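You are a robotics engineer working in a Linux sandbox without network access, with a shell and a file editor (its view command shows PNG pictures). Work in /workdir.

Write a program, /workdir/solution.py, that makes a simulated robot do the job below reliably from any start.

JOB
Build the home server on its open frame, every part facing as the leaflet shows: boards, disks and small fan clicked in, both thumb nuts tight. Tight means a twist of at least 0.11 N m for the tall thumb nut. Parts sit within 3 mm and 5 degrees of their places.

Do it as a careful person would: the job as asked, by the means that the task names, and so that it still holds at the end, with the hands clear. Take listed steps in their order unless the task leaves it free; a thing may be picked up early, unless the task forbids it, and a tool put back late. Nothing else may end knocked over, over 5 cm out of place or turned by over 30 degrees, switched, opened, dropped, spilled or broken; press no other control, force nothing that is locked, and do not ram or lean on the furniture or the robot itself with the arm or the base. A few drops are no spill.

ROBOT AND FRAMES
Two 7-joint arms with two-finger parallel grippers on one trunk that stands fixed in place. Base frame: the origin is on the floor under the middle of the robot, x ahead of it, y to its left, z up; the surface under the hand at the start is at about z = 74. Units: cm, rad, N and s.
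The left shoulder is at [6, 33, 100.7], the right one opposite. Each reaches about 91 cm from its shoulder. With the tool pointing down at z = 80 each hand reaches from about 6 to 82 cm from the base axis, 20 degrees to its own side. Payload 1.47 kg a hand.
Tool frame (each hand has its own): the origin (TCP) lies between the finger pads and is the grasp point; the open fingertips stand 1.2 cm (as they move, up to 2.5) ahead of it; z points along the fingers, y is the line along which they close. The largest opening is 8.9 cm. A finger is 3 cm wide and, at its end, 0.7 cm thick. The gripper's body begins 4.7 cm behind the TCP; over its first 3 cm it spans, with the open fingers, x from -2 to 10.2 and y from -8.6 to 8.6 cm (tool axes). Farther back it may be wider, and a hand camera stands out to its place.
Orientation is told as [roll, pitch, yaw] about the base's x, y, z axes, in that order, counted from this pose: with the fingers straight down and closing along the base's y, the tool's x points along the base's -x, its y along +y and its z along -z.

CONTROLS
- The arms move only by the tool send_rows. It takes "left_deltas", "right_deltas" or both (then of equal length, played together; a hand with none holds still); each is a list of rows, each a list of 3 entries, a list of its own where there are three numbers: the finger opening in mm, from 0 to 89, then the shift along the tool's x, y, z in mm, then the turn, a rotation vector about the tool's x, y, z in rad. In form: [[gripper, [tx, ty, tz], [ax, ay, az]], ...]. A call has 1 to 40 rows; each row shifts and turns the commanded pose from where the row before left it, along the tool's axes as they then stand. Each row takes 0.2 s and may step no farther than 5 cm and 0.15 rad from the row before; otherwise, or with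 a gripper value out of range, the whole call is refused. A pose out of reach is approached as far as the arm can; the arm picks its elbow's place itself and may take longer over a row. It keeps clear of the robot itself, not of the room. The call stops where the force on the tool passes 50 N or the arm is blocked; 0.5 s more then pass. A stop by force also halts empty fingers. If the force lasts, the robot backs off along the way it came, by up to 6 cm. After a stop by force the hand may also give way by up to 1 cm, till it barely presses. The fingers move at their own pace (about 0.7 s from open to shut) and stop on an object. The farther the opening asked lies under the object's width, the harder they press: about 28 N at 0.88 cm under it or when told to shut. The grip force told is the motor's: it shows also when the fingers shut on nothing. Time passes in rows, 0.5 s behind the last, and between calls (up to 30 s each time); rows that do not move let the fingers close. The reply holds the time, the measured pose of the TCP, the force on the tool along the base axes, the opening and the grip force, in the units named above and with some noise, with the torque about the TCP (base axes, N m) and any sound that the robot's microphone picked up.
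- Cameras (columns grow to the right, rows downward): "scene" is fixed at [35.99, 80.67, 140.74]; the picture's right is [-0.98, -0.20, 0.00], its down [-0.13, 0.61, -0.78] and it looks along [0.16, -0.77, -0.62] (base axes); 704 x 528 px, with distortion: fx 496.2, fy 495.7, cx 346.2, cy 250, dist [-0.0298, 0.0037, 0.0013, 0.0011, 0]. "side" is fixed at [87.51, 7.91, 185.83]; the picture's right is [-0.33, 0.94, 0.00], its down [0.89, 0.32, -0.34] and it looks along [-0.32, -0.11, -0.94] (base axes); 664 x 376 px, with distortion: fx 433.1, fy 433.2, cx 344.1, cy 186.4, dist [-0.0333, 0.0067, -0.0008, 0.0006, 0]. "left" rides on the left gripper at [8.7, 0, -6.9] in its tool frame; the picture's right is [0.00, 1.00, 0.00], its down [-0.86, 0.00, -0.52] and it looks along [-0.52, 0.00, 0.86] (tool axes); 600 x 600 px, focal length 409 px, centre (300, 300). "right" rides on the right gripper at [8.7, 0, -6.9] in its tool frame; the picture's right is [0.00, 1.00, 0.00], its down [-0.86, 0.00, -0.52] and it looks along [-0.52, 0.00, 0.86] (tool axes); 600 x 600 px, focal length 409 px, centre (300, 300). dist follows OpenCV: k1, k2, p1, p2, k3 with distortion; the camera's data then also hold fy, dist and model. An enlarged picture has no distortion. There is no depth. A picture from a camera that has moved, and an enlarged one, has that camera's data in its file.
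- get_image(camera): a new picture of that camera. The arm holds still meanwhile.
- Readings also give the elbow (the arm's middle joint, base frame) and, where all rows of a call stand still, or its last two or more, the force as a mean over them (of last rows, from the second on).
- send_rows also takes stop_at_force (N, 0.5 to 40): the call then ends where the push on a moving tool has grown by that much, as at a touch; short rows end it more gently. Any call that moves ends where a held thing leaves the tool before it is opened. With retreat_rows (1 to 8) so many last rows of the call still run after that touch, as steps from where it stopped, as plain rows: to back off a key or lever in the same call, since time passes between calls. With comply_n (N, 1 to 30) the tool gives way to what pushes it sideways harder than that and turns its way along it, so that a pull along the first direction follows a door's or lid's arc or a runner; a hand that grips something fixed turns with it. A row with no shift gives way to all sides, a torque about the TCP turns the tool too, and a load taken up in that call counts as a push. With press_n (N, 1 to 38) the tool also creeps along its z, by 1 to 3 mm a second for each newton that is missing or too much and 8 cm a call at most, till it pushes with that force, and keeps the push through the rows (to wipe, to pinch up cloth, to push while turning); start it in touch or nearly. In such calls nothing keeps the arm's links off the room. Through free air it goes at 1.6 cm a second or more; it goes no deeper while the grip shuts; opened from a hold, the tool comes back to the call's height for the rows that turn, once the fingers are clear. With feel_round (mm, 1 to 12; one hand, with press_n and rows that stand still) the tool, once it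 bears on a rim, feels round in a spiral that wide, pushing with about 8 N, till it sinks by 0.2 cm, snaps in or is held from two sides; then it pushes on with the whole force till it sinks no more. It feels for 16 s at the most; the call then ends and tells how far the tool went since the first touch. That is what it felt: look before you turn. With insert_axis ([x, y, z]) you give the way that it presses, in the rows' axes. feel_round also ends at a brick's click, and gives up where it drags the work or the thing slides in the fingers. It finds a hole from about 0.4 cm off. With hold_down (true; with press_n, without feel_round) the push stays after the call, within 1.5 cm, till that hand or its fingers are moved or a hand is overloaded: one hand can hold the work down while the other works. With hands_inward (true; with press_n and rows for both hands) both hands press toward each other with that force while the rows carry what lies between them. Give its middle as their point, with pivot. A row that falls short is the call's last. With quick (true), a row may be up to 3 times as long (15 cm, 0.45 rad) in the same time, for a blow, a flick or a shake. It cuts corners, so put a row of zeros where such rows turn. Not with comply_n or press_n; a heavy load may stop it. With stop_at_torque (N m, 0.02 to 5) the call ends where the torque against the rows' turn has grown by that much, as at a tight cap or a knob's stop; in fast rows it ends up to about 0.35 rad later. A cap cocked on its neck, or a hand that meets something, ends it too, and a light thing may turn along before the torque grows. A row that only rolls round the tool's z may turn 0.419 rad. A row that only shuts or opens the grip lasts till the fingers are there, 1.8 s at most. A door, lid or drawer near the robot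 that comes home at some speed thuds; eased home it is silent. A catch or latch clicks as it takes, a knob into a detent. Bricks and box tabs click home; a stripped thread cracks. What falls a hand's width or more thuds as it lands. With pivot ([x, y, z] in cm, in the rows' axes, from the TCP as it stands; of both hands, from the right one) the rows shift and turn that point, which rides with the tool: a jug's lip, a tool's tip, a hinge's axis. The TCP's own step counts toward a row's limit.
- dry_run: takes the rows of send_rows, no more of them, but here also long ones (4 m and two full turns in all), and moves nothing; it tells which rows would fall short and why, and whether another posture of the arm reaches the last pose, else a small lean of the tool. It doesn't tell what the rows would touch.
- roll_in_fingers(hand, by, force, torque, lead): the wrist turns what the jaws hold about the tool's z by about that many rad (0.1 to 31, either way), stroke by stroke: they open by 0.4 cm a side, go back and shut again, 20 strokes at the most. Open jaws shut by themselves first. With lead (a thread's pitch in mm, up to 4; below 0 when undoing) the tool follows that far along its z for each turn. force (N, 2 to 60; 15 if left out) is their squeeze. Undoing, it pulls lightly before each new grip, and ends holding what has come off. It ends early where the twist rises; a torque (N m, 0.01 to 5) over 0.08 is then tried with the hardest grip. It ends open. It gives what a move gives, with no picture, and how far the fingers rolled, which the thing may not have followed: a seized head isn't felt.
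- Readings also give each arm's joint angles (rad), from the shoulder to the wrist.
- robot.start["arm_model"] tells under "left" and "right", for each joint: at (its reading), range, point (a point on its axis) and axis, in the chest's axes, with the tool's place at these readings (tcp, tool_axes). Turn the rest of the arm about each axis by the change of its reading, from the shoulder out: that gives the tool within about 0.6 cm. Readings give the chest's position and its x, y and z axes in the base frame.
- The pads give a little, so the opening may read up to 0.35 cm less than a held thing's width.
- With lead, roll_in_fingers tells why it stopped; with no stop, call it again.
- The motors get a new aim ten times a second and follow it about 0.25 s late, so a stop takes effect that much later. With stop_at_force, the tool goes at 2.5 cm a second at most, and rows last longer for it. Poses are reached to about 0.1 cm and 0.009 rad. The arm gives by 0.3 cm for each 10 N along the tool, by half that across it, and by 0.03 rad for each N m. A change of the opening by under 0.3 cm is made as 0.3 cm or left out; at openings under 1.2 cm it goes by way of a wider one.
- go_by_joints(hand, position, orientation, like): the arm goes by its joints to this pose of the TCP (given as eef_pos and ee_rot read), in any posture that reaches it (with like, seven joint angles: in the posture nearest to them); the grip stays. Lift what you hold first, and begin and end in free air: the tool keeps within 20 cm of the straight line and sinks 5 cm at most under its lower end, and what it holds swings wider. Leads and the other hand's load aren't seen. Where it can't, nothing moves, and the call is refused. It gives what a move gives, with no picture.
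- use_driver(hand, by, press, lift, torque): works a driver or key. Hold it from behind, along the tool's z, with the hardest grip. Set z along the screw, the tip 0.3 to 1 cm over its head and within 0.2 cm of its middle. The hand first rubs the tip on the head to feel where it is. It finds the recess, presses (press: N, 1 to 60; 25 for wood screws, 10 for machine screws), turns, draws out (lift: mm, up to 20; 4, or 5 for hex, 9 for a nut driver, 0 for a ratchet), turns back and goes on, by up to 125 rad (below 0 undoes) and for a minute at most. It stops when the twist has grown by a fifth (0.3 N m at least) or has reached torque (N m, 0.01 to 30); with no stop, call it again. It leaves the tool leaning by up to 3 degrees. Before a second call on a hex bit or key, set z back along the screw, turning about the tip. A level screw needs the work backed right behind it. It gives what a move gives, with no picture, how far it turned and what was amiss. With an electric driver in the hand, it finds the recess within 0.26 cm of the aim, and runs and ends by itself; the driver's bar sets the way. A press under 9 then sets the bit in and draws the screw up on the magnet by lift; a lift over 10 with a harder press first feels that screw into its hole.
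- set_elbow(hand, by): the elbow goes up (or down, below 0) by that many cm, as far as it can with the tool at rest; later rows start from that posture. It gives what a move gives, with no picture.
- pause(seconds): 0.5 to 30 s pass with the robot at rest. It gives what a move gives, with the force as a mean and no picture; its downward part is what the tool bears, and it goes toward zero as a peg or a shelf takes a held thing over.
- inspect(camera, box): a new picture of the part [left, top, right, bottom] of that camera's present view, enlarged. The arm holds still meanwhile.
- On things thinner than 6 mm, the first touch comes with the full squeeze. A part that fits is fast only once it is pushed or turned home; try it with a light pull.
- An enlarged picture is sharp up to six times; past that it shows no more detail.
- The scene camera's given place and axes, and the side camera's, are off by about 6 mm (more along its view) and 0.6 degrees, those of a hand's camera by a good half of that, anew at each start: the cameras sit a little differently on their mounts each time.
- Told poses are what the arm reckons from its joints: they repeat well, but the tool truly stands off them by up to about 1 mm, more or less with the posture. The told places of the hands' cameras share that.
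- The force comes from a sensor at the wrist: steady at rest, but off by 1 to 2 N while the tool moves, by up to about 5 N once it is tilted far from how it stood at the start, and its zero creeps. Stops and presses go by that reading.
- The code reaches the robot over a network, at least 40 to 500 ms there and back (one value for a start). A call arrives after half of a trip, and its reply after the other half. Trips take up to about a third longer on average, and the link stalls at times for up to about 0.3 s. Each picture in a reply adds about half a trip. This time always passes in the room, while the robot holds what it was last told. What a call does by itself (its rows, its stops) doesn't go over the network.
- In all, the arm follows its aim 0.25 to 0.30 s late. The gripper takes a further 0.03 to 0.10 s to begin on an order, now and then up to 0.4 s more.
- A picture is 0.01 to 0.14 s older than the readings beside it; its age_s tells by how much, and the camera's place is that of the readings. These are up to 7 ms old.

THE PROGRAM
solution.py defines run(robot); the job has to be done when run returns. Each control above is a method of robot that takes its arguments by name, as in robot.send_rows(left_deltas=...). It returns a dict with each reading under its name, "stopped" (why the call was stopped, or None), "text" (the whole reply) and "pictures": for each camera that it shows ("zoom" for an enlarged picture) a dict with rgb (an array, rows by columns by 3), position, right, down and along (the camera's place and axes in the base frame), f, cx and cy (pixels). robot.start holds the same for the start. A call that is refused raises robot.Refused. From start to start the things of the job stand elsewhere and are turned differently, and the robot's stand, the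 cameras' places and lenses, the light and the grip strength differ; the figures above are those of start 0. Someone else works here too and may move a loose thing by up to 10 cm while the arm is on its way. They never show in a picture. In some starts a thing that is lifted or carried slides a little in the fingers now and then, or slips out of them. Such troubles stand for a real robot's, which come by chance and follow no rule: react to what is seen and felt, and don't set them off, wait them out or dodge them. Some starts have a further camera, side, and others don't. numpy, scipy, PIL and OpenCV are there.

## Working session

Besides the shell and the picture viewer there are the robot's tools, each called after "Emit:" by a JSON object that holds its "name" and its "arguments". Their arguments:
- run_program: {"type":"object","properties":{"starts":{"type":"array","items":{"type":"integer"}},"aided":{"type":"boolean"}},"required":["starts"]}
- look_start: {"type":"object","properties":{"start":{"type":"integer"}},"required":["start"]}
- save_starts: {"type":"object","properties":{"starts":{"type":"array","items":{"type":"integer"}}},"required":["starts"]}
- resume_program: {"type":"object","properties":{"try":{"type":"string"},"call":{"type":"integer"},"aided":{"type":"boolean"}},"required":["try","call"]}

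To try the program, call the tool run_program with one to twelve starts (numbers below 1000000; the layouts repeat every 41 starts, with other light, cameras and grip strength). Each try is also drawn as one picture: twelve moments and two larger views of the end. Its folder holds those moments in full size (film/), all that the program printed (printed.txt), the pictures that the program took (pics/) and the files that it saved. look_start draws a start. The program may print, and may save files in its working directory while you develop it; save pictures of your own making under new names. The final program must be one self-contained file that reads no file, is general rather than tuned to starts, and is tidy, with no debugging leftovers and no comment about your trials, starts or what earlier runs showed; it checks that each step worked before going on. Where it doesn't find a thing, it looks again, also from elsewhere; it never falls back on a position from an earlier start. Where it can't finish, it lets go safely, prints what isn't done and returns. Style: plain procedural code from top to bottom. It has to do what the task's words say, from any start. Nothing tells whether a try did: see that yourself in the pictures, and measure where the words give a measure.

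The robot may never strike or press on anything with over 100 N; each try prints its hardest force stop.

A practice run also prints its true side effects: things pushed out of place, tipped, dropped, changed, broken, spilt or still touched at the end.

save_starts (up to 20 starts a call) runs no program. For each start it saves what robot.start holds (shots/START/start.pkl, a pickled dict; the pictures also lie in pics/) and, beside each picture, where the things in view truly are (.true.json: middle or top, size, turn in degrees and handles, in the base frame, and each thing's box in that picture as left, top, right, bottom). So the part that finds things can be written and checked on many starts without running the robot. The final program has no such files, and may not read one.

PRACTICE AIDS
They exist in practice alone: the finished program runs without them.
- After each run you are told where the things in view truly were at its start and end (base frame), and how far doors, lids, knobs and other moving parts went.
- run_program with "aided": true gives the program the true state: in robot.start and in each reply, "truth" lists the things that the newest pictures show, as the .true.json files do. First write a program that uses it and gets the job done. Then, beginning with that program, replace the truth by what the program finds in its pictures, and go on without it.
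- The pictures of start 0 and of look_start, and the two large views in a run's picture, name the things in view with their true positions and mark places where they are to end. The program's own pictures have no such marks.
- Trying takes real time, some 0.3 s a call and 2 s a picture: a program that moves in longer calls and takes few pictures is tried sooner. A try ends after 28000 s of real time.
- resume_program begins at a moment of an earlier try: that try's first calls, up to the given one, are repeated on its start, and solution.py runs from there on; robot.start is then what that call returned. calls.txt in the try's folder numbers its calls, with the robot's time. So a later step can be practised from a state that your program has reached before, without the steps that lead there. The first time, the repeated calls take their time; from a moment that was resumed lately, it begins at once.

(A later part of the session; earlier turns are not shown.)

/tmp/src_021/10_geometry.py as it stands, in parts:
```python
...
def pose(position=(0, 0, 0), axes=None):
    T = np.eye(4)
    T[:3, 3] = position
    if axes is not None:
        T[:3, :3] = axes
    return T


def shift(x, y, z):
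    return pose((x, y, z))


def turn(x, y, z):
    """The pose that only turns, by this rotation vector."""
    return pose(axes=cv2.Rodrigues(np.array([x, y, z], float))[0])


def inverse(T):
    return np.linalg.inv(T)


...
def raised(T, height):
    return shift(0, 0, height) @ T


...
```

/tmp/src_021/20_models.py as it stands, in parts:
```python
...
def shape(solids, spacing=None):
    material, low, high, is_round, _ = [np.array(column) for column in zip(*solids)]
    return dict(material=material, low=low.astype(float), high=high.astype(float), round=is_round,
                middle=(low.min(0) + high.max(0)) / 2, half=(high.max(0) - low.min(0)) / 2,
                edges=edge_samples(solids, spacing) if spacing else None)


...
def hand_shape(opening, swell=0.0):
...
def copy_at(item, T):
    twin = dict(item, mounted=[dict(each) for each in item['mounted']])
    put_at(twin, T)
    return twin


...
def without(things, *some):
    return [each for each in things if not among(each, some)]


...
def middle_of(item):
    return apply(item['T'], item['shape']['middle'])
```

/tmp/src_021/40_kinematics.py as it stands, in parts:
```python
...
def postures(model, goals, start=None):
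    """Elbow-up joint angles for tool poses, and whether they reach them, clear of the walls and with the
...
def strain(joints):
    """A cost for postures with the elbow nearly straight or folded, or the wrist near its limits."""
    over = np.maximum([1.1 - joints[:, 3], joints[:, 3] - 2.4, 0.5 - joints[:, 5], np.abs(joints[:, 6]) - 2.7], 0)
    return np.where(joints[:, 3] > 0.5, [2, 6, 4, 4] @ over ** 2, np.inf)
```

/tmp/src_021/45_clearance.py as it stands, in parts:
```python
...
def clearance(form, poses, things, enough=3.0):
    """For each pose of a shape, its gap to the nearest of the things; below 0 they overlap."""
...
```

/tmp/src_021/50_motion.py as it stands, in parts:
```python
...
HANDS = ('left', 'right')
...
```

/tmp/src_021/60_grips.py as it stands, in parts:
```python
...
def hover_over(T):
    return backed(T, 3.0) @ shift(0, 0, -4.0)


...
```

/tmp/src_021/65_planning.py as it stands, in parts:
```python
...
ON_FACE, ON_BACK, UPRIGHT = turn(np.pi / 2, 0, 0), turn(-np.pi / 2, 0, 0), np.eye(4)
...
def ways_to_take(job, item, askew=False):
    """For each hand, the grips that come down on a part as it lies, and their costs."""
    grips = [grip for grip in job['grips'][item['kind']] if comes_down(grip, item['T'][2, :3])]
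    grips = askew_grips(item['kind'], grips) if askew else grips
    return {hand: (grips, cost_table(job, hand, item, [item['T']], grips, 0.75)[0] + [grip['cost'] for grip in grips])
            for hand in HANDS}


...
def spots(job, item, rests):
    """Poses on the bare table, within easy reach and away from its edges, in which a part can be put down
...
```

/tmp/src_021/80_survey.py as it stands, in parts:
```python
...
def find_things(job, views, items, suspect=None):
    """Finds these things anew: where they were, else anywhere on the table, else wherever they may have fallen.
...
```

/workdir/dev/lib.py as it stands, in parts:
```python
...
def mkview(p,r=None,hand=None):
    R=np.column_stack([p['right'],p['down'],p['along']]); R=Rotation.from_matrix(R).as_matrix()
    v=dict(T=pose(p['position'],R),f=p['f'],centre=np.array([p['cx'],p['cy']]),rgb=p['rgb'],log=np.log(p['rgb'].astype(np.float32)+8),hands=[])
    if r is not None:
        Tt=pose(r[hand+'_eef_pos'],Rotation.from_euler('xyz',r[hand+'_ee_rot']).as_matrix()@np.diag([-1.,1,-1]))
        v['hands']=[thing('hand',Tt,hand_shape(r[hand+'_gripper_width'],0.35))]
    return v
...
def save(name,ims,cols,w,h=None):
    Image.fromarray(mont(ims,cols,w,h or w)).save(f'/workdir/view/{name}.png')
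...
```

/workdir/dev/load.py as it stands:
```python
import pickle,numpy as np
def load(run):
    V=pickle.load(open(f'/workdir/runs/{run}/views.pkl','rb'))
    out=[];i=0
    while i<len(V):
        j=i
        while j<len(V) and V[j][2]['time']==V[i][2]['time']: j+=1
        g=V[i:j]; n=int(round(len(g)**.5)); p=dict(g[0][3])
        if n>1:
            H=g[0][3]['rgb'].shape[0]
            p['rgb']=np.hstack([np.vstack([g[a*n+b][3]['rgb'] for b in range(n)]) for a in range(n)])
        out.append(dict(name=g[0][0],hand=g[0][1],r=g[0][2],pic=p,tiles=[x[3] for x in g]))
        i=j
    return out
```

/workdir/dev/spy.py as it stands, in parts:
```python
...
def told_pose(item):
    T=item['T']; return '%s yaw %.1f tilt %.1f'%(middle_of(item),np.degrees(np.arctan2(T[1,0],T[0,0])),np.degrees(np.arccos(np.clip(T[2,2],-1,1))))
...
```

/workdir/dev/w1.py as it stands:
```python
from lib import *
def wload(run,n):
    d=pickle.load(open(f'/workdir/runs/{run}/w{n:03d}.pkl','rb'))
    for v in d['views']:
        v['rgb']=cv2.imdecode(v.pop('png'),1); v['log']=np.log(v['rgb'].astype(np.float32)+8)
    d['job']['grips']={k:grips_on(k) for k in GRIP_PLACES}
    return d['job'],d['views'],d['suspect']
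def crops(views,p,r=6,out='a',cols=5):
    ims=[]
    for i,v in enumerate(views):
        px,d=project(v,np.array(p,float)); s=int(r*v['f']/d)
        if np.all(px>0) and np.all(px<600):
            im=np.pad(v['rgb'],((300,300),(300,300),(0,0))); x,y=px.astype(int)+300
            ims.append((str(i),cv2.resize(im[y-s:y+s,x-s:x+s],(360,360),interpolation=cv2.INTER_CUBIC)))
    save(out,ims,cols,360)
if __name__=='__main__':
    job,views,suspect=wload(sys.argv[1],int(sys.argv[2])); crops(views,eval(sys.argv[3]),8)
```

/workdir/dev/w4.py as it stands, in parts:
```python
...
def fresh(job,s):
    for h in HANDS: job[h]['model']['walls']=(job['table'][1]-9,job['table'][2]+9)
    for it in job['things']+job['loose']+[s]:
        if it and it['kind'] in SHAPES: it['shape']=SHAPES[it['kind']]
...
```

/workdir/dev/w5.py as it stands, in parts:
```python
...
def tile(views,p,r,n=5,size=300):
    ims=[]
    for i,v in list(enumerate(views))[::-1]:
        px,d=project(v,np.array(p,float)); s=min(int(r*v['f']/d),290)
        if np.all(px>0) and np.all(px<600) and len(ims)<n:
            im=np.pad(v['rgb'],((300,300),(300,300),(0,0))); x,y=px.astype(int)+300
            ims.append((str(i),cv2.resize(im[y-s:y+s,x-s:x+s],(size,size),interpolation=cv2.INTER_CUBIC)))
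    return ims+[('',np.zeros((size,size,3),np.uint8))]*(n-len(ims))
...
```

Emit:
{"name": "run_program", "arguments": {"starts": [32,34,38,40,36], "aided": false}}

```text
start 32: the program ran to its end; ended at 1048 s after 484 calls; force stops 0; side effects: none; picture: runs/022_start32/film.png
truly, at the start (base frame, cm): open computer frame middle [67.5, 1.0, 75.7], turned -84.0 degrees; processor middle [55.4, 26.0, 75.3], turned -123.0 degrees; copper cooler middle [53.4, 34.7, 75.8], turned -75.0 degrees; large case fan middle [71.1, -37.3, 78.0], turned -86.0 degrees; large case fan middle [87.6, -20.5, 78.0], turned -108.0 degrees; power supply middle [72.1, -26.0, 78.1], turned -86.0 degrees; motherboard middle [71.2, 35.1, 77.8], turned -170.0 degrees; small orange fan middle [51.2, 43.7, 74.7], turned 65.0 degrees; tall thumb nut middle [46.8, 3.0, 74.8], turned 37.0 degrees; tall thumb nut middle [49.1, -13.6, 74.8], turned -165.0 degrees; red memory stick middle [54.3, -22.7, 76.3], turned -93.0 degrees; blue disk middle [53.6, -35.2, 78.1], turned -93.0 degrees; red memory stick middle [54.1, -26.9, 76.3], turned -93.0 degrees; blue disk middle [53.4, -39.4, 78.1], turned -93.0 degrees; network card middle [53.8, -31.1, 77.9], turned -3.0 degrees; slotted parts holder middle [53.8, -31.0, 75.2], turned -93.0 degrees
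truly, at the end (base frame, cm): open computer frame middle [67.5, 1.0, 75.7], turned -84.0 degrees; processor middle [55.4, 26.0, 75.3], turned -123.0 degrees; copper cooler middle [53.4, 34.7, 75.8], turned -75.0 degrees; large case fan middle [71.1, -37.3, 78.0], turned -86.0 degrees; large case fan middle [87.6, -20.5, 78.0], turned -108.0 degrees; power supply middle [72.1, -26.0, 78.1], turned -86.0 degrees; motherboard middle [72.0, 37.3, 77.7], turned -168.0 degrees; small orange fan middle [51.2, 43.7, 74.7], turned 65.0 degrees; tall thumb nut middle [46.8, 3.0, 74.8], turned 37.0 degrees; tall thumb nut middle [49.1, -13.6, 74.8], turned -165.0 degrees; red memory stick middle [54.3, -22.7, 76.3], turned -93.0 degrees; blue disk middle [53.6, -35.2, 78.1], turned -93.0 degrees; red memory stick middle [54.1, -26.9, 76.3], turned -93.0 degrees; blue disk middle [53.4, -39.4, 78.1], turned -93.0 degrees; network card middle [53.8, -31.1, 77.9], turned -3.0 degrees
Mishap: there was no way to take hold of the board.
Mishap: there was no way to take hold of the board.
Mishap: there was no way to take hold of the board.
Mishap: there was no way to take hold of the board.
Mishap: there was no way to take hold of the board.
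Mishap: there was no way to take hold of the board.
Mishap: there was no way to take hold of the board.
Mishap: there was no way to take hold of the board.
Stopped the board could not be fitted
left: ['board', 'processor', 'memory', 'memory', 'cooler', 'nut', 'nut', 'small fan', 'card', 'disk', 'disk', 'power supply', 'large fan', 'large fan']

start 34: the program ran to its end; ended at 1784 s after 832 calls; force stops 0; side effects: none; picture: runs/022_start34/film.png
truly, at the start (base frame, cm): open computer frame middle [55.4, 10.3, 75.7], turned -93.0 degrees; processor middle [35.9, 27.5, 75.3], turned -75.0 degrees; copper cooler middle [42.7, 45.9, 75.8], turned -179.0 degrees; large case fan middle [54.9, -23.0, 78.0], turned -63.0 degrees; large case fan middle [62.7, -23.4, 78.0], turned -58.0 degrees; power supply middle [64.1, -13.9, 78.1], turned -90.0 degrees; motherboard middle [60.7, 49.5, 76.6], turned 7.0 degrees; small orange fan middle [38.5, 19.6, 74.7], turned -17.0 degrees; tall thumb nut middle [72.0, 14.7, 74.8], turned -30.0 degrees; tall thumb nut middle [35.0, 1.5, 74.8], turned 67.0 degrees; red memory stick middle [40.5, -11.0, 76.3], turned -90.0 degrees; blue disk middle [40.4, -23.6, 78.1], turned -90.0 degrees; red memory stick middle [40.4, -15.2, 76.3], turned -90.0 degrees; blue disk middle [40.3, -27.8, 78.1], turned -90.0 degrees; network card middle [64.8, -37.7, 74.7], turned -75.0 degrees; slotted parts holder middle [40.4, -19.4, 75.2], turned -90.0 degrees
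truly, at the end (base frame, cm): open computer frame middle [55.4, 10.3, 75.7], turned -93.0 degrees; processor middle [55.8, 16.1, 76.5], turned -94.0 degrees; copper cooler middle [55.8, 16.1, 78.6], turned 87.0 degrees; large case fan middle [65.3, 19.7, 78.8], turned -94.0 degrees; large case fan middle [64.7, 9.7, 78.8], turned 86.0 degrees; power supply middle [52.1, -3.4, 78.9], turned -93.0 degrees; motherboard middle [53.5, 15.4, 77.3], turned -93.0 degrees; small orange fan middle [55.8, 16.1, 80.7], turned 177.0 degrees; tall thumb nut middle [51.5, 16.3, 79.6], turned -142.0 degrees; tall thumb nut middle [60.1, 15.8, 79.6], turned -140.0 degrees; red memory stick middle [54.4, 10.6, 77.6], turned 86.0 degrees; blue disk middle [52.6, 4.4, 78.3], turned 87.0 degrees; red memory stick middle [54.3, 8.2, 77.6], turned 87.0 degrees; blue disk middle [52.4, 1.6, 78.3], turned 87.0 degrees; network card middle [47.0, 17.3, 79.2], turned -93.0 degrees; black foam pad middle [35.9, 27.5, 74.5], turned -74.0 degrees
Mishap: the memory slipped out of the fingers.
Mishap: the nut slipped out of the fingers.
Mishap: the nut slipped out of the fingers.
Mishap: the fingers did not shut properly on the nut.
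left: []

start 38: the program ran to its end; ended at 1101 s after 529 calls; force stops 0; side effects: none; picture: runs/022_start38/film.png
truly, at the start (base frame, cm): open computer frame middle [55.2, -3.5, 75.7], turned -92.0 degrees; processor middle [47.1, 18.5, 75.3], turned -77.0 degrees; copper cooler middle [48.4, 35.2, 75.8], turned 108.0 degrees; large case fan middle [61.0, -37.6, 78.0], turned -82.0 degrees; large case fan middle [72.2, -41.3, 78.0], turned -91.0 degrees; power supply middle [82.0, -31.5, 78.1], turned 36.0 degrees; motherboard middle [67.5, 34.1, 77.5], turned -82.0 degrees; small orange fan middle [50.1, 44.3, 74.7], turned 68.0 degrees; tall thumb nut middle [40.3, 14.8, 74.8], turned -173.0 degrees; tall thumb nut middle [66.9, 18.2, 74.8], turned 117.0 degrees; red memory stick middle [47.0, -26.0, 76.3], turned -88.0 degrees; blue disk middle [47.4, -38.7, 78.1], turned -88.0 degrees; red memory stick middle [47.1, -30.2, 76.3], turned -88.0 degrees; blue disk middle [47.6, -42.7, 78.1], turned -88.0 degrees; network card middle [52.8, -36.0, 77.4], turned -167.0 degrees; slotted parts holder middle [47.3, -34.4, 75.2], turned -88.0 degrees
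truly, at the end (base frame, cm): open computer frame middle [55.2, -3.5, 75.7], turned -92.0 degrees; processor middle [55.4, 2.2, 76.5], turned -92.0 degrees; copper cooler middle [55.5, 2.3, 78.6], turned -92.0 degrees; large case fan middle [64.6, -3.7, 78.8], turned 89.0 degrees; large case fan middle [64.8, 6.3, 78.8], turned 88.0 degrees; power supply middle [52.3, -17.2, 78.9], turned -92.0 degrees; motherboard middle [53.2, 1.5, 77.3], turned -91.0 degrees; small orange fan middle [55.5, 2.3, 80.7], turned -92.0 degrees; tall thumb nut middle [59.7, 2.2, 79.6], turned -104.0 degrees; tall thumb nut middle [51.1, 2.4, 79.6], turned -107.0 degrees; red memory stick middle [54.2, -5.6, 77.6], turned -91.0 degrees; blue disk middle [52.6, -9.5, 78.3], turned -92.0 degrees; red memory stick middle [54.3, -3.2, 77.6], turned 88.0 degrees; blue disk middle [52.5, -12.3, 78.3], turned 88.0 degrees; network card middle [46.6, 3.3, 79.2], turned -92.0 degrees
left: []

start 40: the program ran to its end; ended at 2197 s after 975 calls; force stops 1, the hardest at 50 N; side effects: none; picture: runs/022_start40/film.png
truly, at the start (base frame, cm): open computer frame middle [70.5, -0.4, 75.7], turned -89.0 degrees; processor middle [53.3, 11.4, 75.3], turned -75.0 degrees; copper cooler middle [51.8, 37.4, 75.8], turned 78.0 degrees; large case fan middle [67.8, -33.0, 78.0], turned -101.0 degrees; large case fan middle [87.5, -28.3, 78.0], turned -83.0 degrees; power supply middle [75.6, -23.4, 78.1], turned 98.0 degrees; motherboard middle [69.9, 34.0, 77.1], turned -95.0 degrees; small orange fan middle [65.4, 42.7, 74.7], turned -137.0 degrees; tall thumb nut middle [53.9, 46.9, 74.8], turned -109.0 degrees; tall thumb nut middle [46.3, -12.1, 74.8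], turned 169.0 degrees; red memory stick middle [51.5, -27.2, 76.3], turned -78.0 degrees; blue disk middle [54.1, -39.5, 78.1], turned -78.0 degrees; red memory stick middle [52.4, -31.3, 76.3], turned -78.0 degrees; blue disk middle [55.0, -43.6, 78.1], turned -78.0 degrees; network card middle [77.9, -35.9, 74.7], turned 79.0 degrees; slotted parts holder middle [53.2, -35.4, 75.2], turned -78.0 degrees
truly, at the end (base frame, cm): open computer frame middle [66.2, 0.2, 75.7], turned -93.0 degrees; processor middle [66.5, 6.0, 76.5], turned -93.0 degrees; copper cooler middle [66.5, 6.0, 78.6], turned 87.0 degrees; large case fan middle [75.5, -0.3, 78.8], turned -93.0 degrees; large case fan middle [76.0, 9.8, 78.8], turned -93.0 degrees; power supply middle [63.1, -13.5, 78.9], turned -93.0 degrees; motherboard middle [64.3, 5.3, 77.3], turned -93.0 degrees; small orange fan middle [66.5, 6.0, 80.7], turned 88.0 degrees; tall thumb nut middle [70.8, 5.8, 79.6], turned -44.0 degrees; tall thumb nut middle [62.2, 6.2, 79.6], turned -102.0 degrees; red memory stick middle [65.3, 0.5, 77.6], turned 87.0 degrees; blue disk middle [63.5, -5.7, 78.3], turned 87.0 degrees; red memory stick middle [65.1, -1.9, 77.6], turned -93.0 degrees; blue disk middle [63.3, -8.5, 78.3], turned 87.0 degrees; network card middle [57.7, 7.2, 79.2], turned -93.0 degrees
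Mishap: the memory did not click.
Mishap: the memory did not click.
Mishap: the nut cannot be brought to its place.
left: []

start 36: the program ran to its end; ended at 1245 s after 590 calls; force stops 0; side effects: none; picture: runs/022_start36/film.png
truly, at the start (base frame, cm): open computer frame middle [55.9, -0.8, 75.7], turned -92.0 degrees; processor middle [37.6, 11.0, 75.3], turned -90.0 degrees; copper cooler middle [44.1, 43.8, 75.8], turned -3.0 degrees; large case fan middle [58.0, -36.7, 78.0], turned -69.0 degrees; large case fan middle [74.5, -34.5, 78.0], turned -64.0 degrees; power supply middle [82.3, -13.2, 78.1], turned 151.0 degrees; motherboard middle [61.2, 46.4, 76.4], turned 7.0 degrees; small orange fan middle [35.8, 52.6, 74.7], turned -89.0 degrees; tall thumb nut middle [43.5, 19.7, 74.8], turned 105.0 degrees; tall thumb nut middle [50.1, 21.2, 74.8], turned -151.0 degrees; red memory stick middle [41.9, -21.6, 76.3], turned -89.0 degrees; blue disk middle [42.3, -34.2, 78.1], turned -89.0 degrees; red memory stick middle [42.1, -25.8, 76.3], turned -89.0 degrees; blue disk middle [42.4, -38.4, 78.1], turned -89.0 degrees; network card middle [46.5, -48.9, 74.7], turned -167.0 degrees; pink foam pad middle [58.6, 32.6, 74.7], turned -84.0 degrees
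truly, at the end (base frame, cm): open computer frame middle [55.9, -0.8, 75.7], turned -92.0 degrees; processor middle [56.0, 5.0, 76.5], turned -92.0 degrees; copper cooler middle [55.9, 5.0, 78.6], turned -92.0 degrees; large case fan middle [65.2, -1.0, 78.8], turned -92.0 degrees; large case fan middle [65.5, 9.0, 78.8], turned 88.0 degrees; power supply middle [52.9, -14.4, 78.9], turned -92.0 degrees; motherboard middle [53.8, 4.3, 77.3], turned -92.0 degrees; small orange fan middle [55.9, 5.0, 80.7], turned -91.0 degrees; tall thumb nut middle [51.7, 5.2, 79.6], turned -105.0 degrees; tall thumb nut middle [60.3, 4.9, 79.6], turned -99.0 degrees; red memory stick middle [54.8, -2.8, 77.6], turned 88.0 degrees; blue disk middle [53.2, -6.7, 78.3], turned -92.0 degrees; red memory stick middle [54.9, -0.4, 77.6], turned -92.0 degrees; blue disk middle [53.1, -9.5, 78.3], turned -92.0 degrees; network card middle [47.3, 6.1, 79.2], turned -92.0 degrees; slotted parts holder middle [42.2, -30.0, 75.2], turned -88.0 degrees
Mishap: the fingers did not shut properly on the cooler.
left: []
```

```bash
cd /workdir && grep -v "found\|MISSED\|level\|round" runs/022_start32/log.txt | cut -c1-170 | head -24; grep -m1 "found board" runs/022_start32/log.txt;  grep "found board" runs/022_start32/log.txt | cut -c1-100 | tail -7
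```

```text
53 89 mount right [-0.07  0.23 -0.57] [-6.51  3.17 -2.65] [67.61  1.16 75.7 ] yaw -83.6 tilt 0.0
66 110 mount left [-0.08 -0.41 -0.  ] [-3.22 -0.55 -0.65] [67.48  0.94 75.7 ] yaw -83.8 tilt 0.0
66 110 CHECKPOINT
66 110 plan board inf
66 110 DRAG left [71.2  35.08 78.94] [-0.75  1.3   0.  ] [ 0.  0. -1.]
68 142 see board 0.93 536 1 [71.2  35.07 77.75] yaw -170.1 tilt 14.2 moved (-0.01 -0.01 -0.02 | -0.1 0.1 0.1)
71 155 dragged (-0.60 1.11 -0.45 | -0.2 -0.1 -0.2) [ 1.2 -1.8  3.9]
72 157 TROUBLE board there was no way to take hold of the board
124 232 plan board inf
124 232 DRAG left [70.62 36.39 78.93] [-1.06  1.06  0.  ] [ 0.  0. -1.]
126 265 see board 0.91 530 1 [70.63 36.38 77.77] yaw -174.2 tilt 14.4 moved (0.01 -0.01 0.01 | -0.2 0.1 0.1)
129 277 dragged (-0.85 0.98 -0.43 | -0.6 -0.3 -0.2) [ 0.9 -2.1  4.2]
130 279 TROUBLE board there was no way to take hold of the board
184 363 plan board inf
184 363 DRAG left [69.82 37.5  78.93] [-0.  -1.5  0. ] [ 0.  0. -1.]
186 396 see board 0.89 525 1 [69.82 37.49 77.76] yaw -176.1 tilt 14.3 moved (-0.01 -0.02 -0.00 | -0.2 0.1 0.1)
189 408 dragged (0.19 -1.23 -0.41 | 0.2 -0.3 0.2) [-0.2  3.9  4.4]
190 410 TROUBLE board there was no way to take hold of the board
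245 496 plan board inf
245 496 DRAG left [69.8  36.48 78.94] [ 1.45 -0.39  0.  ] [ 0.  0. -1.]
247 528 see board 0.94 538 1 [69.82 36.48 77.77] yaw -167.1 tilt 14.3 moved (0.02 -0.01 0.00 | -0.2 -0.0 0.1)
250 540 dragged (1.49 -0.29 -0.44 | -0.0 -0.1 0.0) [-3.   1.4  5.1]
251 542 TROUBLE board there was no way to take hold of the board
301 615 plan board inf
66 110 found board 0.82 [71.2  35.08 77.77] yaw -170.2 tilt 14.2 True
124 232 found board 0.81 [70.62 36.39 77.76] yaw -174.2 tilt 14.3 True
184 363 found board 0.81 [69.82 37.5  77.76] yaw -176.1 tilt 14.2 True
245 496 found board 0.81 [69.8  36.48 77.77] yaw -167.1 tilt 14.3 True
301 615 found board 0.81 [71.25 36.18 77.76] yaw -164.9 tilt 14.0 True
357 738 found board 0.8 [72.72 36.55 77.71] yaw -165.4 tilt 13.8 True
415 862 found board 0.8 [72.84 38.05 77.69] yaw -170.9 tilt 13.7 True
475 996 found board 0.8 [71.57 38.39 77.69] yaw -172.0 tilt 13.7 True
```

```bash
cd /workdir && grep -n "plan\|TROUBLE\|PULL\|pulled" runs/022_start40/log.txt | sed 's/array//g' | cut -c1-190 | head -48; grep -h "TROUBLE" -B3 runs/022_start36/log.txt | sed 's/array//g' | cut -c1-170
```

```text
20:66 130 plan board 0.3 ('left', ([ 0.,  0., -1.]), ([-7.3 , -0.05,  4.26]), 2.4, ([68.31,  4.58, 75.6 ]), ([-0., -0.,  1.]))
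42:101 219 plan processor 1.8 ('left', ([ 0.,  0., -1.]), ([0.  , 0.  , 2.68]), 3.9, ([70.5 ,  5.41, 76.22]), ([-0., -0.,  1.]))
62:123 253 plan memory 0.2 ('right', ([-0.  , -0.26, -0.97]), ([0.  , 0.12, 4.8 ]), 0.7, ([69.56, -0.1 , 75.86]), ([0., 0., 1.]))
86:164 323 TROUBLE memory the memory did not click
102:215 406 plan memory 0.3 ('left', ([ 0.  , -0.26, -0.97]), ([0.  , 0.12, 4.8 ]), 0.7, ([69.51, -0.11, 75.86]), ([0., 0., 1.]))
125:250 496 TROUBLE memory the memory did not click
143:301 582 plan memory 0.2 ('right', ([-0.  , -0.26, -0.97]), ([0.  , 0.12, 4.8 ]), 0.7, ([69.52, -0.11, 75.86]), ([0., 0., 1.]))
167:335 673 plan memory 2.0 ('right', ([ 0., -0., -1.]), ([0.  , 1.2 , 4.95]), 0.7, ([69.52, -2.54, 75.86]), ([0., 0., 1.]))
192:373 736 plan cooler 0.3 ('left', ([ 0., -0., -1.]), ([0.  , 1.2 , 3.82]), 5.6, ([70.41,  5.39, 76.76]), ([0., 0., 1.]))
213:398 782 plan nut 5.2 ('right', ([ 0.  , -0.87, -0.5 ]), ([0.  , 2.34, 3.82]), 1.6, ([53.8, -6. , 74. ]), ([0., 0., 1.]))
221:419 822 plan nut 0.1 ('left', ([ 0.,  0., -1.]), ([0. , 0. , 5.5]), 1.6, ([66.2 ,  5.38, 77.54]), ([-0., -0.,  1.]))
240:444 1001 PULL right [-3.99  1.6   0.  ] [3.8  8.99 4.56] [ 0.    0.5  -0.87] 1.0999999999999996
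243:455 1028 pulled [15.7 -6.1  0.2]
254:497 1098 plan nut 2.3 ('left', ([ 0.  , -0.71, -0.71]), ([0.  , 2.28, 4.14]), 1.6, ([53.8, 27.6, 74. ]), ([0., 0., 1.]))
263:515 1157 plan nut 0.0 ('left', ([ 0.,  0., -1.]), ([0. , 0. , 5.5]), 1.6, ([53.8, 27.6, 74. ]), ([0., 0., 1.]))
271:533 1196 plan nut 0.0 ('left', ([ 0.,  0., -1.]), ([0. , 0. , 5.5]), 1.6, ([53.8, 27.6, 74. ]), ([0., 0., 1.]))
279:547 1229 plan nut 0.0 ('left', ([ 0.,  0., -1.]), ([0. , 0. , 5.5]), 1.6, ([53.8, 27.6, 74. ]), ([0., 0., 1.]))
287:562 1264 plan nut 0.0 ('left', ([ 0.,  0., -1.]), ([0. , 0. , 5.5]), 1.6, ([53.8, 27.6, 74. ]), ([0., 0., 1.]))
295:575 1296 plan nut 0.0 ('left', ([ 0.,  0., -1.]), ([0. , 0. , 5.5]), 1.6, ([53.8, 27.6, 74. ]), ([0., 0., 1.]))
303:588 1328 TROUBLE nut the nut cannot be brought to its place
315:640 1415 PULL right [-2.27  0.93  0.  ] [4.4  9.3  4.47] [-0.71  0.   -0.71] 3.2
318:650 1465 pulled [12.5 -5.2  1. ]
329:692 1537 plan nut 1.1 ('left', ([ 0.,  0., -1.]), ([0. , 0. , 5.5]), 1.6, ([70.81,  5.83, 77.54]), ([-0.,  0.,  1.]))
348:717 1726 plan small fan 0.7 ('left', ([ 0.  ,  0.26, -0.97]), ([ 0.  , -1.27,  3.1 ]), 5.0, ([66.54,  6.04, 79.97]), ([-0., -0.,  1.]))
372:754 1792 plan card 10.0 ('right', ([ 0.26, -0.97, -0.  ]), ([-0.04,  2.08,  2.8 ]), 5.6, ([ 68.63, -53.29,  74.9 ]), ([0., 1., 0.]))
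381:774 1835 plan card 10.1 ('right', ([-0.5 , -0.87, -0.  ]), ([0.15, 2.25, 2.8 ]), 5.6, ([ 47.35, -13.66,  78.6 ]), ([1., 0., 0.]))
390:795 1876 plan card 2.2 ('right', ([-0.71, -0.  , -0.71]), ([3.29, 0.  , 4.53]), 1.2, ([57.76,  7.15, 75.9 ]), ([-0., -0.,  1.]))
414:839 1950 plan disk 0.0 ('right', ([ 0., -0., -1.]), ([0.  , 0.  , 7.27]), 0.7, ([63.55, -5.63, 74.8 ]), ([-0., -0.,  1.]))
434:872 2011 plan disk 0.6 ('right', ([ 0., -0., -1.]), ([0.  , 0.  , 7.27]), 0.7, ([63.32, -8.44, 74.8 ]), ([-0., -0.,  1.]))
450:892 2050 plan power supply 0.4 ('right', ([ 0.  , -0.26, -0.97]), ([0.  , 0.1 , 7.47]), 4.0, ([ 63.12, -13.41,  74.79]), ([-0., -0.,  1.]))
472:919 2097 plan large fan 4.2 ('right', ([ 0.  , -0.71, -0.71]), ([ 0.  , -0.04,  7.62]), 8.0, ([75.94,  9.84, 74.8 ]), ([0., 0., 1.]))
490:945 2145 plan large fan 2.3 ('right', ([ 0.5 , -0.  , -0.87]), ([-2.71,  0.  ,  8.36]), 2.5, ([75.53, -0.24, 74.78]), ([0., 0., 1.]))
187 317 plan cooler 0.2 ('left', ([ 0., -0., -1.]), ([0.  , 0.  , 3.82]), 5.6, ([56.02,  5.06, 76.76]), ([-0.,  0.,  1.]))
192 331 see cooler 0.47 216 5 [43.68 42.68 75.78] yaw -2.9 tilt 0.0 moved (-0.46 -1.11 0.00 | -0.0 0.0 0.1)
195 338 grip cooler 5.56 4.07
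195 338 TROUBLE cooler the fingers did not shut properly on the cooler
```

```bash
cd /workdir && sed -n 98,122p runs/021_start38/calls.txt | tr '\n' ';'; echo; grep -n "plan proc" -A3 runs/022_start38/log.txt | sed 's/array//g' | cut -c1-170; awk '$1>=104 && $1<=122' runs/022_start38/calls.log | sed "s/'orientation': //; s/'position': //" | cut -c1-140; python3 - <<'E'
import pickle,sys
sys.path.insert(0,'/workdir/dev')
d=pickle.load(open('/workdir/runs/022_start38/'+sorted(f for f in __import__('os').listdir('/workdir/runs/022_start38') if f[0]=='c' and f.endswith('pkl'))[0],'rb'))
print(d['table'])
E
```

```text
98 182.4 s send_rows;99 183.2 s send_rows;100 184.2 s send_rows;101 184.2 s inspect;102 187.2 s send_rows;103 188.1 s send_rows;104 188.7 s go_by_joints;105 190.9 s send_rows;106 192.7 s send_rows;107 193.8 s pause;108 193.9 s get_image;109 196.7 s go_by_joints;110 197.8 s pause;111 197.9 s get_image;112 199.6 s go_by_joints;113 200.7 s pause;114 200.8 s get_image;115 203.3 s go_by_joints;116 204.4 s pause;117 204.5 s get_image;118 207.0 s go_by_joints;119 208.1 s pause;120 208.2 s get_image;121 211.0 s send_rows;122 212.1 s pause;
40:91 174 plan processor 1.4 ('left', ([ 0.,  0., -1.]), ([0.  , 0.  , 2.68]), 3.9, ([55.48,  2.37, 76.22]), ([-0., -0.,  1.]))
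41-95 179 see processor 0.91 117 1 [47.16 18.66 75.36] yaw -76.5 tilt 0.2 moved (0.12 0.00 0.00 | -0.1 0.2 -0.0)
42-99 186 grip processor 3.9 4.01
43-100 186 in hand processor 67 (-0.01 -0.00 -0.01 | 0.0 -0.4 -0.2) 4.01
104 192.7 send_rows left {'left_deltas': 2} [55.64, 2.46, 82.23] [0.5, -0.3, 0.1] [0.03, 0.06, 0.0] 4.01 None | left joints allow a turn abo
105 192.7 inspect left {'box': [93, 147, 505, 559]} None None None None None | 1.46 times; it has an f, cx and cy of its own
106 192.7 inspect right {'box': [241, 208, 358, 325]} None None None None None | 5.13 times; it has an f, cx and cy of its own
107 195.1 send_rows left {'left_deltas': 5, 'stop_at_force': 6} [55.43, 2.3, 79.82] [0.4, 0.1, -0.1] [-0.01, 0.06, -0.02] 4.01 None | left j
108 195.1 inspect left {'box': [91, 150, 505, 564]} None None None None None | 1.45 times; it has an f, cx and cy of its own
109 195.1 inspect right {'box': [241, 197, 356, 312]} None None None None None | 5.22 times; it has an f, cx and cy of its own
110 197.1 send_rows left {'left_deltas': 2, 'stop_at_force': 8} [55.66, 2.38, 80.12] [0.4, -0.1, -0.2] [0.01, 0.05, -0.03] 4.01 None | left 
111 197.8 send_rows left {'left_deltas': 1, 'stop_at_force': 8} [55.74, 2.3, 79.91] [0.3, -0.1, -0.3] [0.0, 0.05, -0.02] 4.01 None | left jo
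112 200.6 send_rows left {'left_deltas': 11, 'stop_at_force': 5} [55.71, 2.38, 79.14] [0.0, 0.3, 0.1] [0.0, 0.08, -0.01] 4.01 stopped in row
113 202.0 send_rows left {'left_deltas': 4, 'press_n': 10, 'insert_axis': [0.07, -0.0, 1.0], 'comply_n': 2} [55.69, 2.36, 79.12] [-1.7, 0.5,
114 203.4 send_rows left {'left_deltas': 1} [55.69, 2.37, 79.12] [0.4, -0.1, 0.2] [0.0, 0.06, -0.03] 4.96 None | left joints allow a turn ab
115 205.8 send_rows left {'left_deltas': 9} [55.85, 2.51, 85.52] [0.5, -0.1, 0.0] [0.0, 0.06, -0.02] 4.96 None | left joints allow a turn ab
116 205.8 inspect left {'box': [161, 121, 445, 405]} None None None None None | 2.11 times; it has an f, cx and cy of its own
117 207.2 send_rows left {'left_deltas': 1} [55.85, 2.54, 86.89] [0.4, 0.0, 0.3] [0.0, 0.06, -0.01] 4.96 None | left joints allow a turn abo
118 209.8 go_by_joints left {[25.96, 34.68, 114.56], [0.0, -0.49, -0.75]} [25.96, 34.67, 114.57] [0.2, -0.4, 0.5] [0.08, 0.04, 0.0] 4.96 Non
119 211.1 send_rows left {'left_deltas': 1} [25.97, 34.66, 114.6] [0.4, -0.5, 0.4] [0.07, 0.07, 0.0] 8.83 None | left joints allow a turn ab
120 213.9 go_by_joints right {[47.13, -30.21, 86.07], [-0.0, -0.0, -3.1]} [47.19, -30.17, 85.99] [-0.2, 0.2, 0.3] [-0.01, -0.04, 0.01] 8.87 
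121 213.9 inspect right {'box': [84, 53, 496, 465]} None None None None None | 1.46 times; it has an f, cx and cy of its own
122 215.6 send_rows right {'right_deltas': 1} [47.17, -30.2, 86.01] [-0.2, 0.0, 0.3] [0.0, -0.05, 0.0] 1.56 None | right joints allow a turn
(np.float64(35.80000000000006), np.float64(-69.90000000000019), np.float64(59.399999999998585))
```

```bash
cd /workdir && python3 - <<'E'
import glob,re,numpy as np
# things found displaced in a survey though they were not the part being handled
for r in sorted(glob.glob('runs/01[789]_*')+glob.glob('runs/02[02]_*')):
    last={};cur=None;seen={}
    L=open(r+'/log.txt').read().split('\n')
    for l in L:
        m=re.match(r'(\d+) \d+ plan ([a-z ]+?) (?:inf|[\d.]+)',l)
        if m: cur=m.group(2)
        m=re.match(r'(\d+) \d+ TROUBLE ([a-z ]+?) the ([a-z ]+) is not where',l)
        if m: print(r,'NOTWHERE',l[:90])
        m=re.match(r'(\d+) \d+ found ([a-z ]+?) ([\d.]+) \[([^\]]+)\]',l)
        if m and m.group(2) in('cooler','small fan','card','power supply','processor','board','holder'):
            k=m.group(2);p=np.array(m.group(4).split(),float)
            if k in last and np.linalg.norm(p-last[k])>1.5 and k!=cur: print(r,m.group(1),k,last[k],p,'while',cur)
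            last[k]=p
E
```

```text
runs/018_start0 NOTWHERE 185 450 TROUBLE processor the processor is not where it was
runs/018_start11 293 cooler [39.57 46.39 75.77] [36.71 52.33 75.77] while memory
runs/018_start21 NOTWHERE 717 1569 TROUBLE large fan the large fan is not where it was
runs/018_start21 NOTWHERE 755 1680 TROUBLE large fan the large fan is not where it was
runs/018_start21 NOTWHERE 791 1778 TROUBLE large fan the large fan is not where it was
runs/018_start22 NOTWHERE 321 602 TROUBLE cooler the cooler is not where it was
runs/018_start6 NOTWHERE 375 952 TROUBLE nut the nut is not where it was
runs/019_start11 NOTWHERE 550 1388 TROUBLE card the card is not where it was
runs/019_start11 NOTWHERE 628 1619 TROUBLE card the card is not where it was
runs/020_start43 NOTWHERE 207 414 TROUBLE cooler the cooler is not where it was
runs/020_start56 NOTWHERE 210 376 TROUBLE cooler the cooler is not where it was
```

```bash
cd /workdir && cat dev/w4.py | head -30; cat > dev/q1.py <<'E'
from w5 import *
import lib
job,views,s=wload('022_start32',66)
ims=tile(views,(71,35,76),15,n=4,size=330)
# start 34, card
import glob,json
V=[]
for f in sorted(glob.glob('/workdir/runs/021_start34/pics/*.json'))[-22:]:
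    d=json.load(open(f)); d['rgb']=np.array(Image.open(f[:-5]+'.png').convert('RGB'))
    if d['rgb'].shape[0]==600 and 'right' in d: V.append(mkview(d))
ims+=tile(V,(83.4,5.2,74.7),14,n=4,size=330)
save('q1',ims,4,330)
E
cd dev && python3 q1.py
```

```text
# re-runs the search on saved recovery views: w4.py run:n ...
from w1 import *
import lib
def note(*a):
    if a[0] not in('found',) or a[1]==K: print('  ',*a)
lib.note=note
def fresh(job,s):
    for h in HANDS: job[h]['model']['walls']=(job['table'][1]-9,job['table'][2]+9)
    for it in job['things']+job['loose']+[s]:
        if it and it['kind'] in SHAPES: it['shape']=SHAPES[it['kind']]
if __name__=='__main__':
  for a in sys.argv[1:]:
    run,n=a.split(':'); job,views,s=wload(run,int(n)); fresh(job,s); K=s['kind'] if s else None; t0=time.time(); print(a,K)
    find_things(job,views,[job['frame']]+job['loose'],s); print('   t',round(time.time()-t0))
```

View /workdir/view/q1.png

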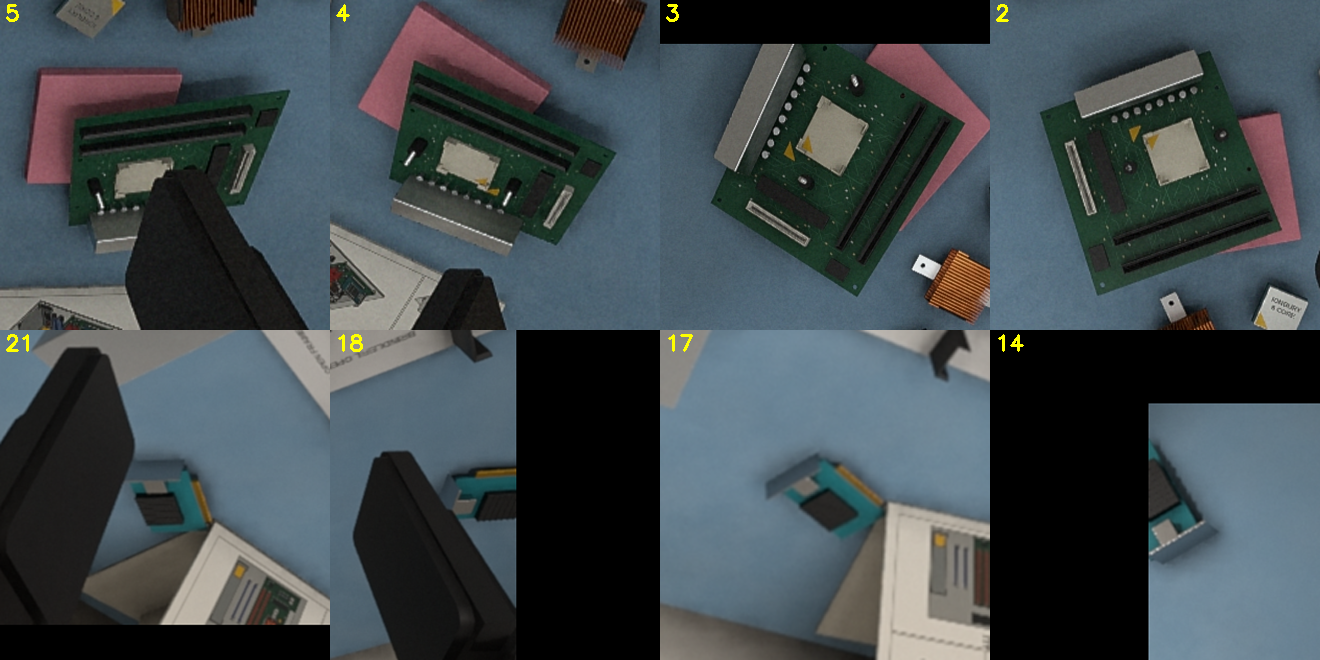

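```bash
cd /workdir/dev && cat w1.py | head -24; cat > q2.py <<'E'
from w5 import *
import lib
job,views,s=wload('022_start32',66); fresh(job,None); job['now']={h+'_gripper_width':8.9 for h in HANDS}
find_things(job,views,job['loose'])
b=job['loose'][0]; print(told_pose(b), b['T'][:3,2], job['table'])
print([ (t['kind'],middle_of(t).round(1)) for t in job['things'] if t['kind'] in('leaflet','cooler','processor','frame')], [t['T'][:3,3] for t in job['things'] if t['kind']=='leaflet'])
for askew in (False,True):
    w=ways_to_take(job,b,askew)
    print(askew,{h:(len(g),np.isfinite(c).sum(),c.min()) for h,(g,c) in w.items()})
g=ways_to_take(job,b,True)['left'][0]
P=b['T']@np.array([x['T'] for x in g]); m=job['left']['model']
for nm,path in (('at',P),('raised',raised(P,8.)),('hover',hover_over(P))):
    j,r=postures(m,path); print(nm,r.sum(),np.isfinite(strain(j))[r].sum(), j[r,3].max() if r.any() else None)
print('clear',(clearance(hand_shape(3.3),P,job['bounds'][1:],0.8)>0.02).sum(),len(P))
print('spots',len(spots(job,b,[pose(axes=b['T'][:3,:3])])),len(spots(job,b,[UPRIGHT])))
for d in (2,4,6,8,10):
    bb=copy_at(b,shift(-d,0,0)@b['T']); j2=dict(job,things=without(job['things'],b))
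    print(d,[ways_to_take(j2,bb,a)['left'][1].min() for a in(False,True)])
for a in (15,30,45,60,-15,-30,-45,-60):
    c=pose(middle_of(b)); bb=copy_at(b,c@turn(0,0,np.radians(a))@inverse(c)@b['T']); j2=dict(job,things=without(job['things'],b))
    print('turn',a,[ways_to_take(j2,bb,a)['left'][1].min() for a in(False,True)])
E
python3 q2.py
```

```text
from lib import *
def wload(run,n):
    d=pickle.load(open(f'/workdir/runs/{run}/w{n:03d}.pkl','rb'))
    for v in d['views']:
        v['rgb']=cv2.imdecode(v.pop('png'),1); v['log']=np.log(v['rgb'].astype(np.float32)+8)
    d['job']['grips']={k:grips_on(k) for k in GRIP_PLACES}
    return d['job'],d['views'],d['suspect']
def crops(views,p,r=6,out='a',cols=5):
    ims=[]
    for i,v in enumerate(views):
        px,d=project(v,np.array(p,float)); s=int(r*v['f']/d)
        if np.all(px>0) and np.all(px<600):
            im=np.pad(v['rgb'],((300,300),(300,300),(0,0))); x,y=px.astype(int)+300
            ims.append((str(i),cv2.resize(im[y-s:y+s,x-s:x+s],(360,360),interpolation=cv2.INTER_CUBIC)))
    save(out,ims,cols,360)
if __name__=='__main__':
    job,views,suspect=wload(sys.argv[1],int(sys.argv[2])); crops(views,eval(sys.argv[3]),8)Traceback (most recent call last):
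  File "/workdir/dev/q2.py", line 4, in <module>
    find_things(job,views,job['loose'])
    ~~~~~~~~~~~^^^^^^^^^^^^^^^^^^^^^^^^
  File "/workdir/src/80_survey.py", line 167, in find_things
    locate(job, item, views, rough_poses(job, item, views, LAID_OUT.get(item['kind'], [(UPRIGHT, 0)])))
    ~~~~~~^^^^^^^^^^^^^^^^^^^^^^^^^^^^^^^^^^^^^^^^^^^^^^^^^^^^^^^^^^^^^^^^^^^^^^^^^^^^^^^^^^^^^^^^^^^^^
  File "/workdir/src/80_survey.py", line 128, in locate
    accept(job, item, views, score, T)
    ~~~~~~^^^^^^^^^^^^^^^^^^^^^^^^^^^^
  File "/workdir/src/80_survey.py", line 114, in accept
    note('found' if score > FOUND else 'MISSED', item['kind'], round(score, 2), told_pose(copy_at(item, T)), item['uneven']) #D
    ~~~~^^^^^^^^^^^^^^^^^^^^^^^^^^^^^^^^^^^^^^^^^^^^^^^^^^^^^^^^^^^^^^^^^^^^^^^^^^^^^^^^^^^^^^^^^^^^^^^^^^^^^^^^^^^^^^^^^^^^
  File "/workdir/dev/w4.py", line 5, in note
    if a[0] not in('found',) or a[1]==K: print('  ',*a)
                                      ^
NameError: name 'K' is not defined
```

```bash
cd /workdir/dev && sed -i 's/^import lib$/import lib; lib.note=lambda *a:None/' q2.py && python3 q2.py
```

```text
[71.205 35.076 77.77 ] yaw -170.2 tilt 14.2 [0.241 0.043 0.97 ] (np.float64(40.90000000000008), np.float64(-64.20000000000024), np.float64(64.79999999999853))
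[('frame', array([67.5,  0.9, 75.7])), ('leaflet', array([96.8, 24.4, 87.5])), ('cooler', array([53.4, 34.6, 75.8])), ('processor', array([55.3, 26. , 75.4]))] [array([88.681, 24.023, 74.433])]
False {'left': (106, np.int64(0), np.float64(inf)), 'right': (106, np.int64(0), np.float64(inf))}
True {'left': (644, np.int64(4), np.float64(17.440457222054217)), 'right': (644, np.int64(0), np.float64(inf))}
at 4 4 0.9445800361544009
raised 4 4 0.8927057863413489
hover 4 4 0.9289608681397529
clear 644 644
spots 2 0
2 [np.float64(inf), np.float64(16.6875133624922)]
4 [np.float64(inf), np.float64(1.8223869402482804)]
6 [np.float64(inf), np.float64(1.224106617006611)]
8 [np.float64(1.8259336845461096), np.float64(1.1544300322849306)]
10 [np.float64(0.726632407480623), np.float64(1.1544300322849306)]
turn 15 [np.float64(inf), np.float64(2.474493046856518)]
turn 30 [np.float64(1.2893682859068807), np.float64(1.548412105546935)]
turn 45 [np.float64(0.8033128809269914), np.float64(1.4237703692253683)]
turn 60 [np.float64(0.5623055300578377), np.float64(1.2841204734431966)]
turn -15 [np.float64(inf), np.float64(40.476434600779314)]
turn -30 [np.float64(inf), np.float64(2.5732710328178734)]
turn -45 [np.float64(1.4432816206267234), np.float64(1.6070217396526947)]
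turn -60 [np.float64(0.9349586882550501), np.float64(1.422345354782273)]
```

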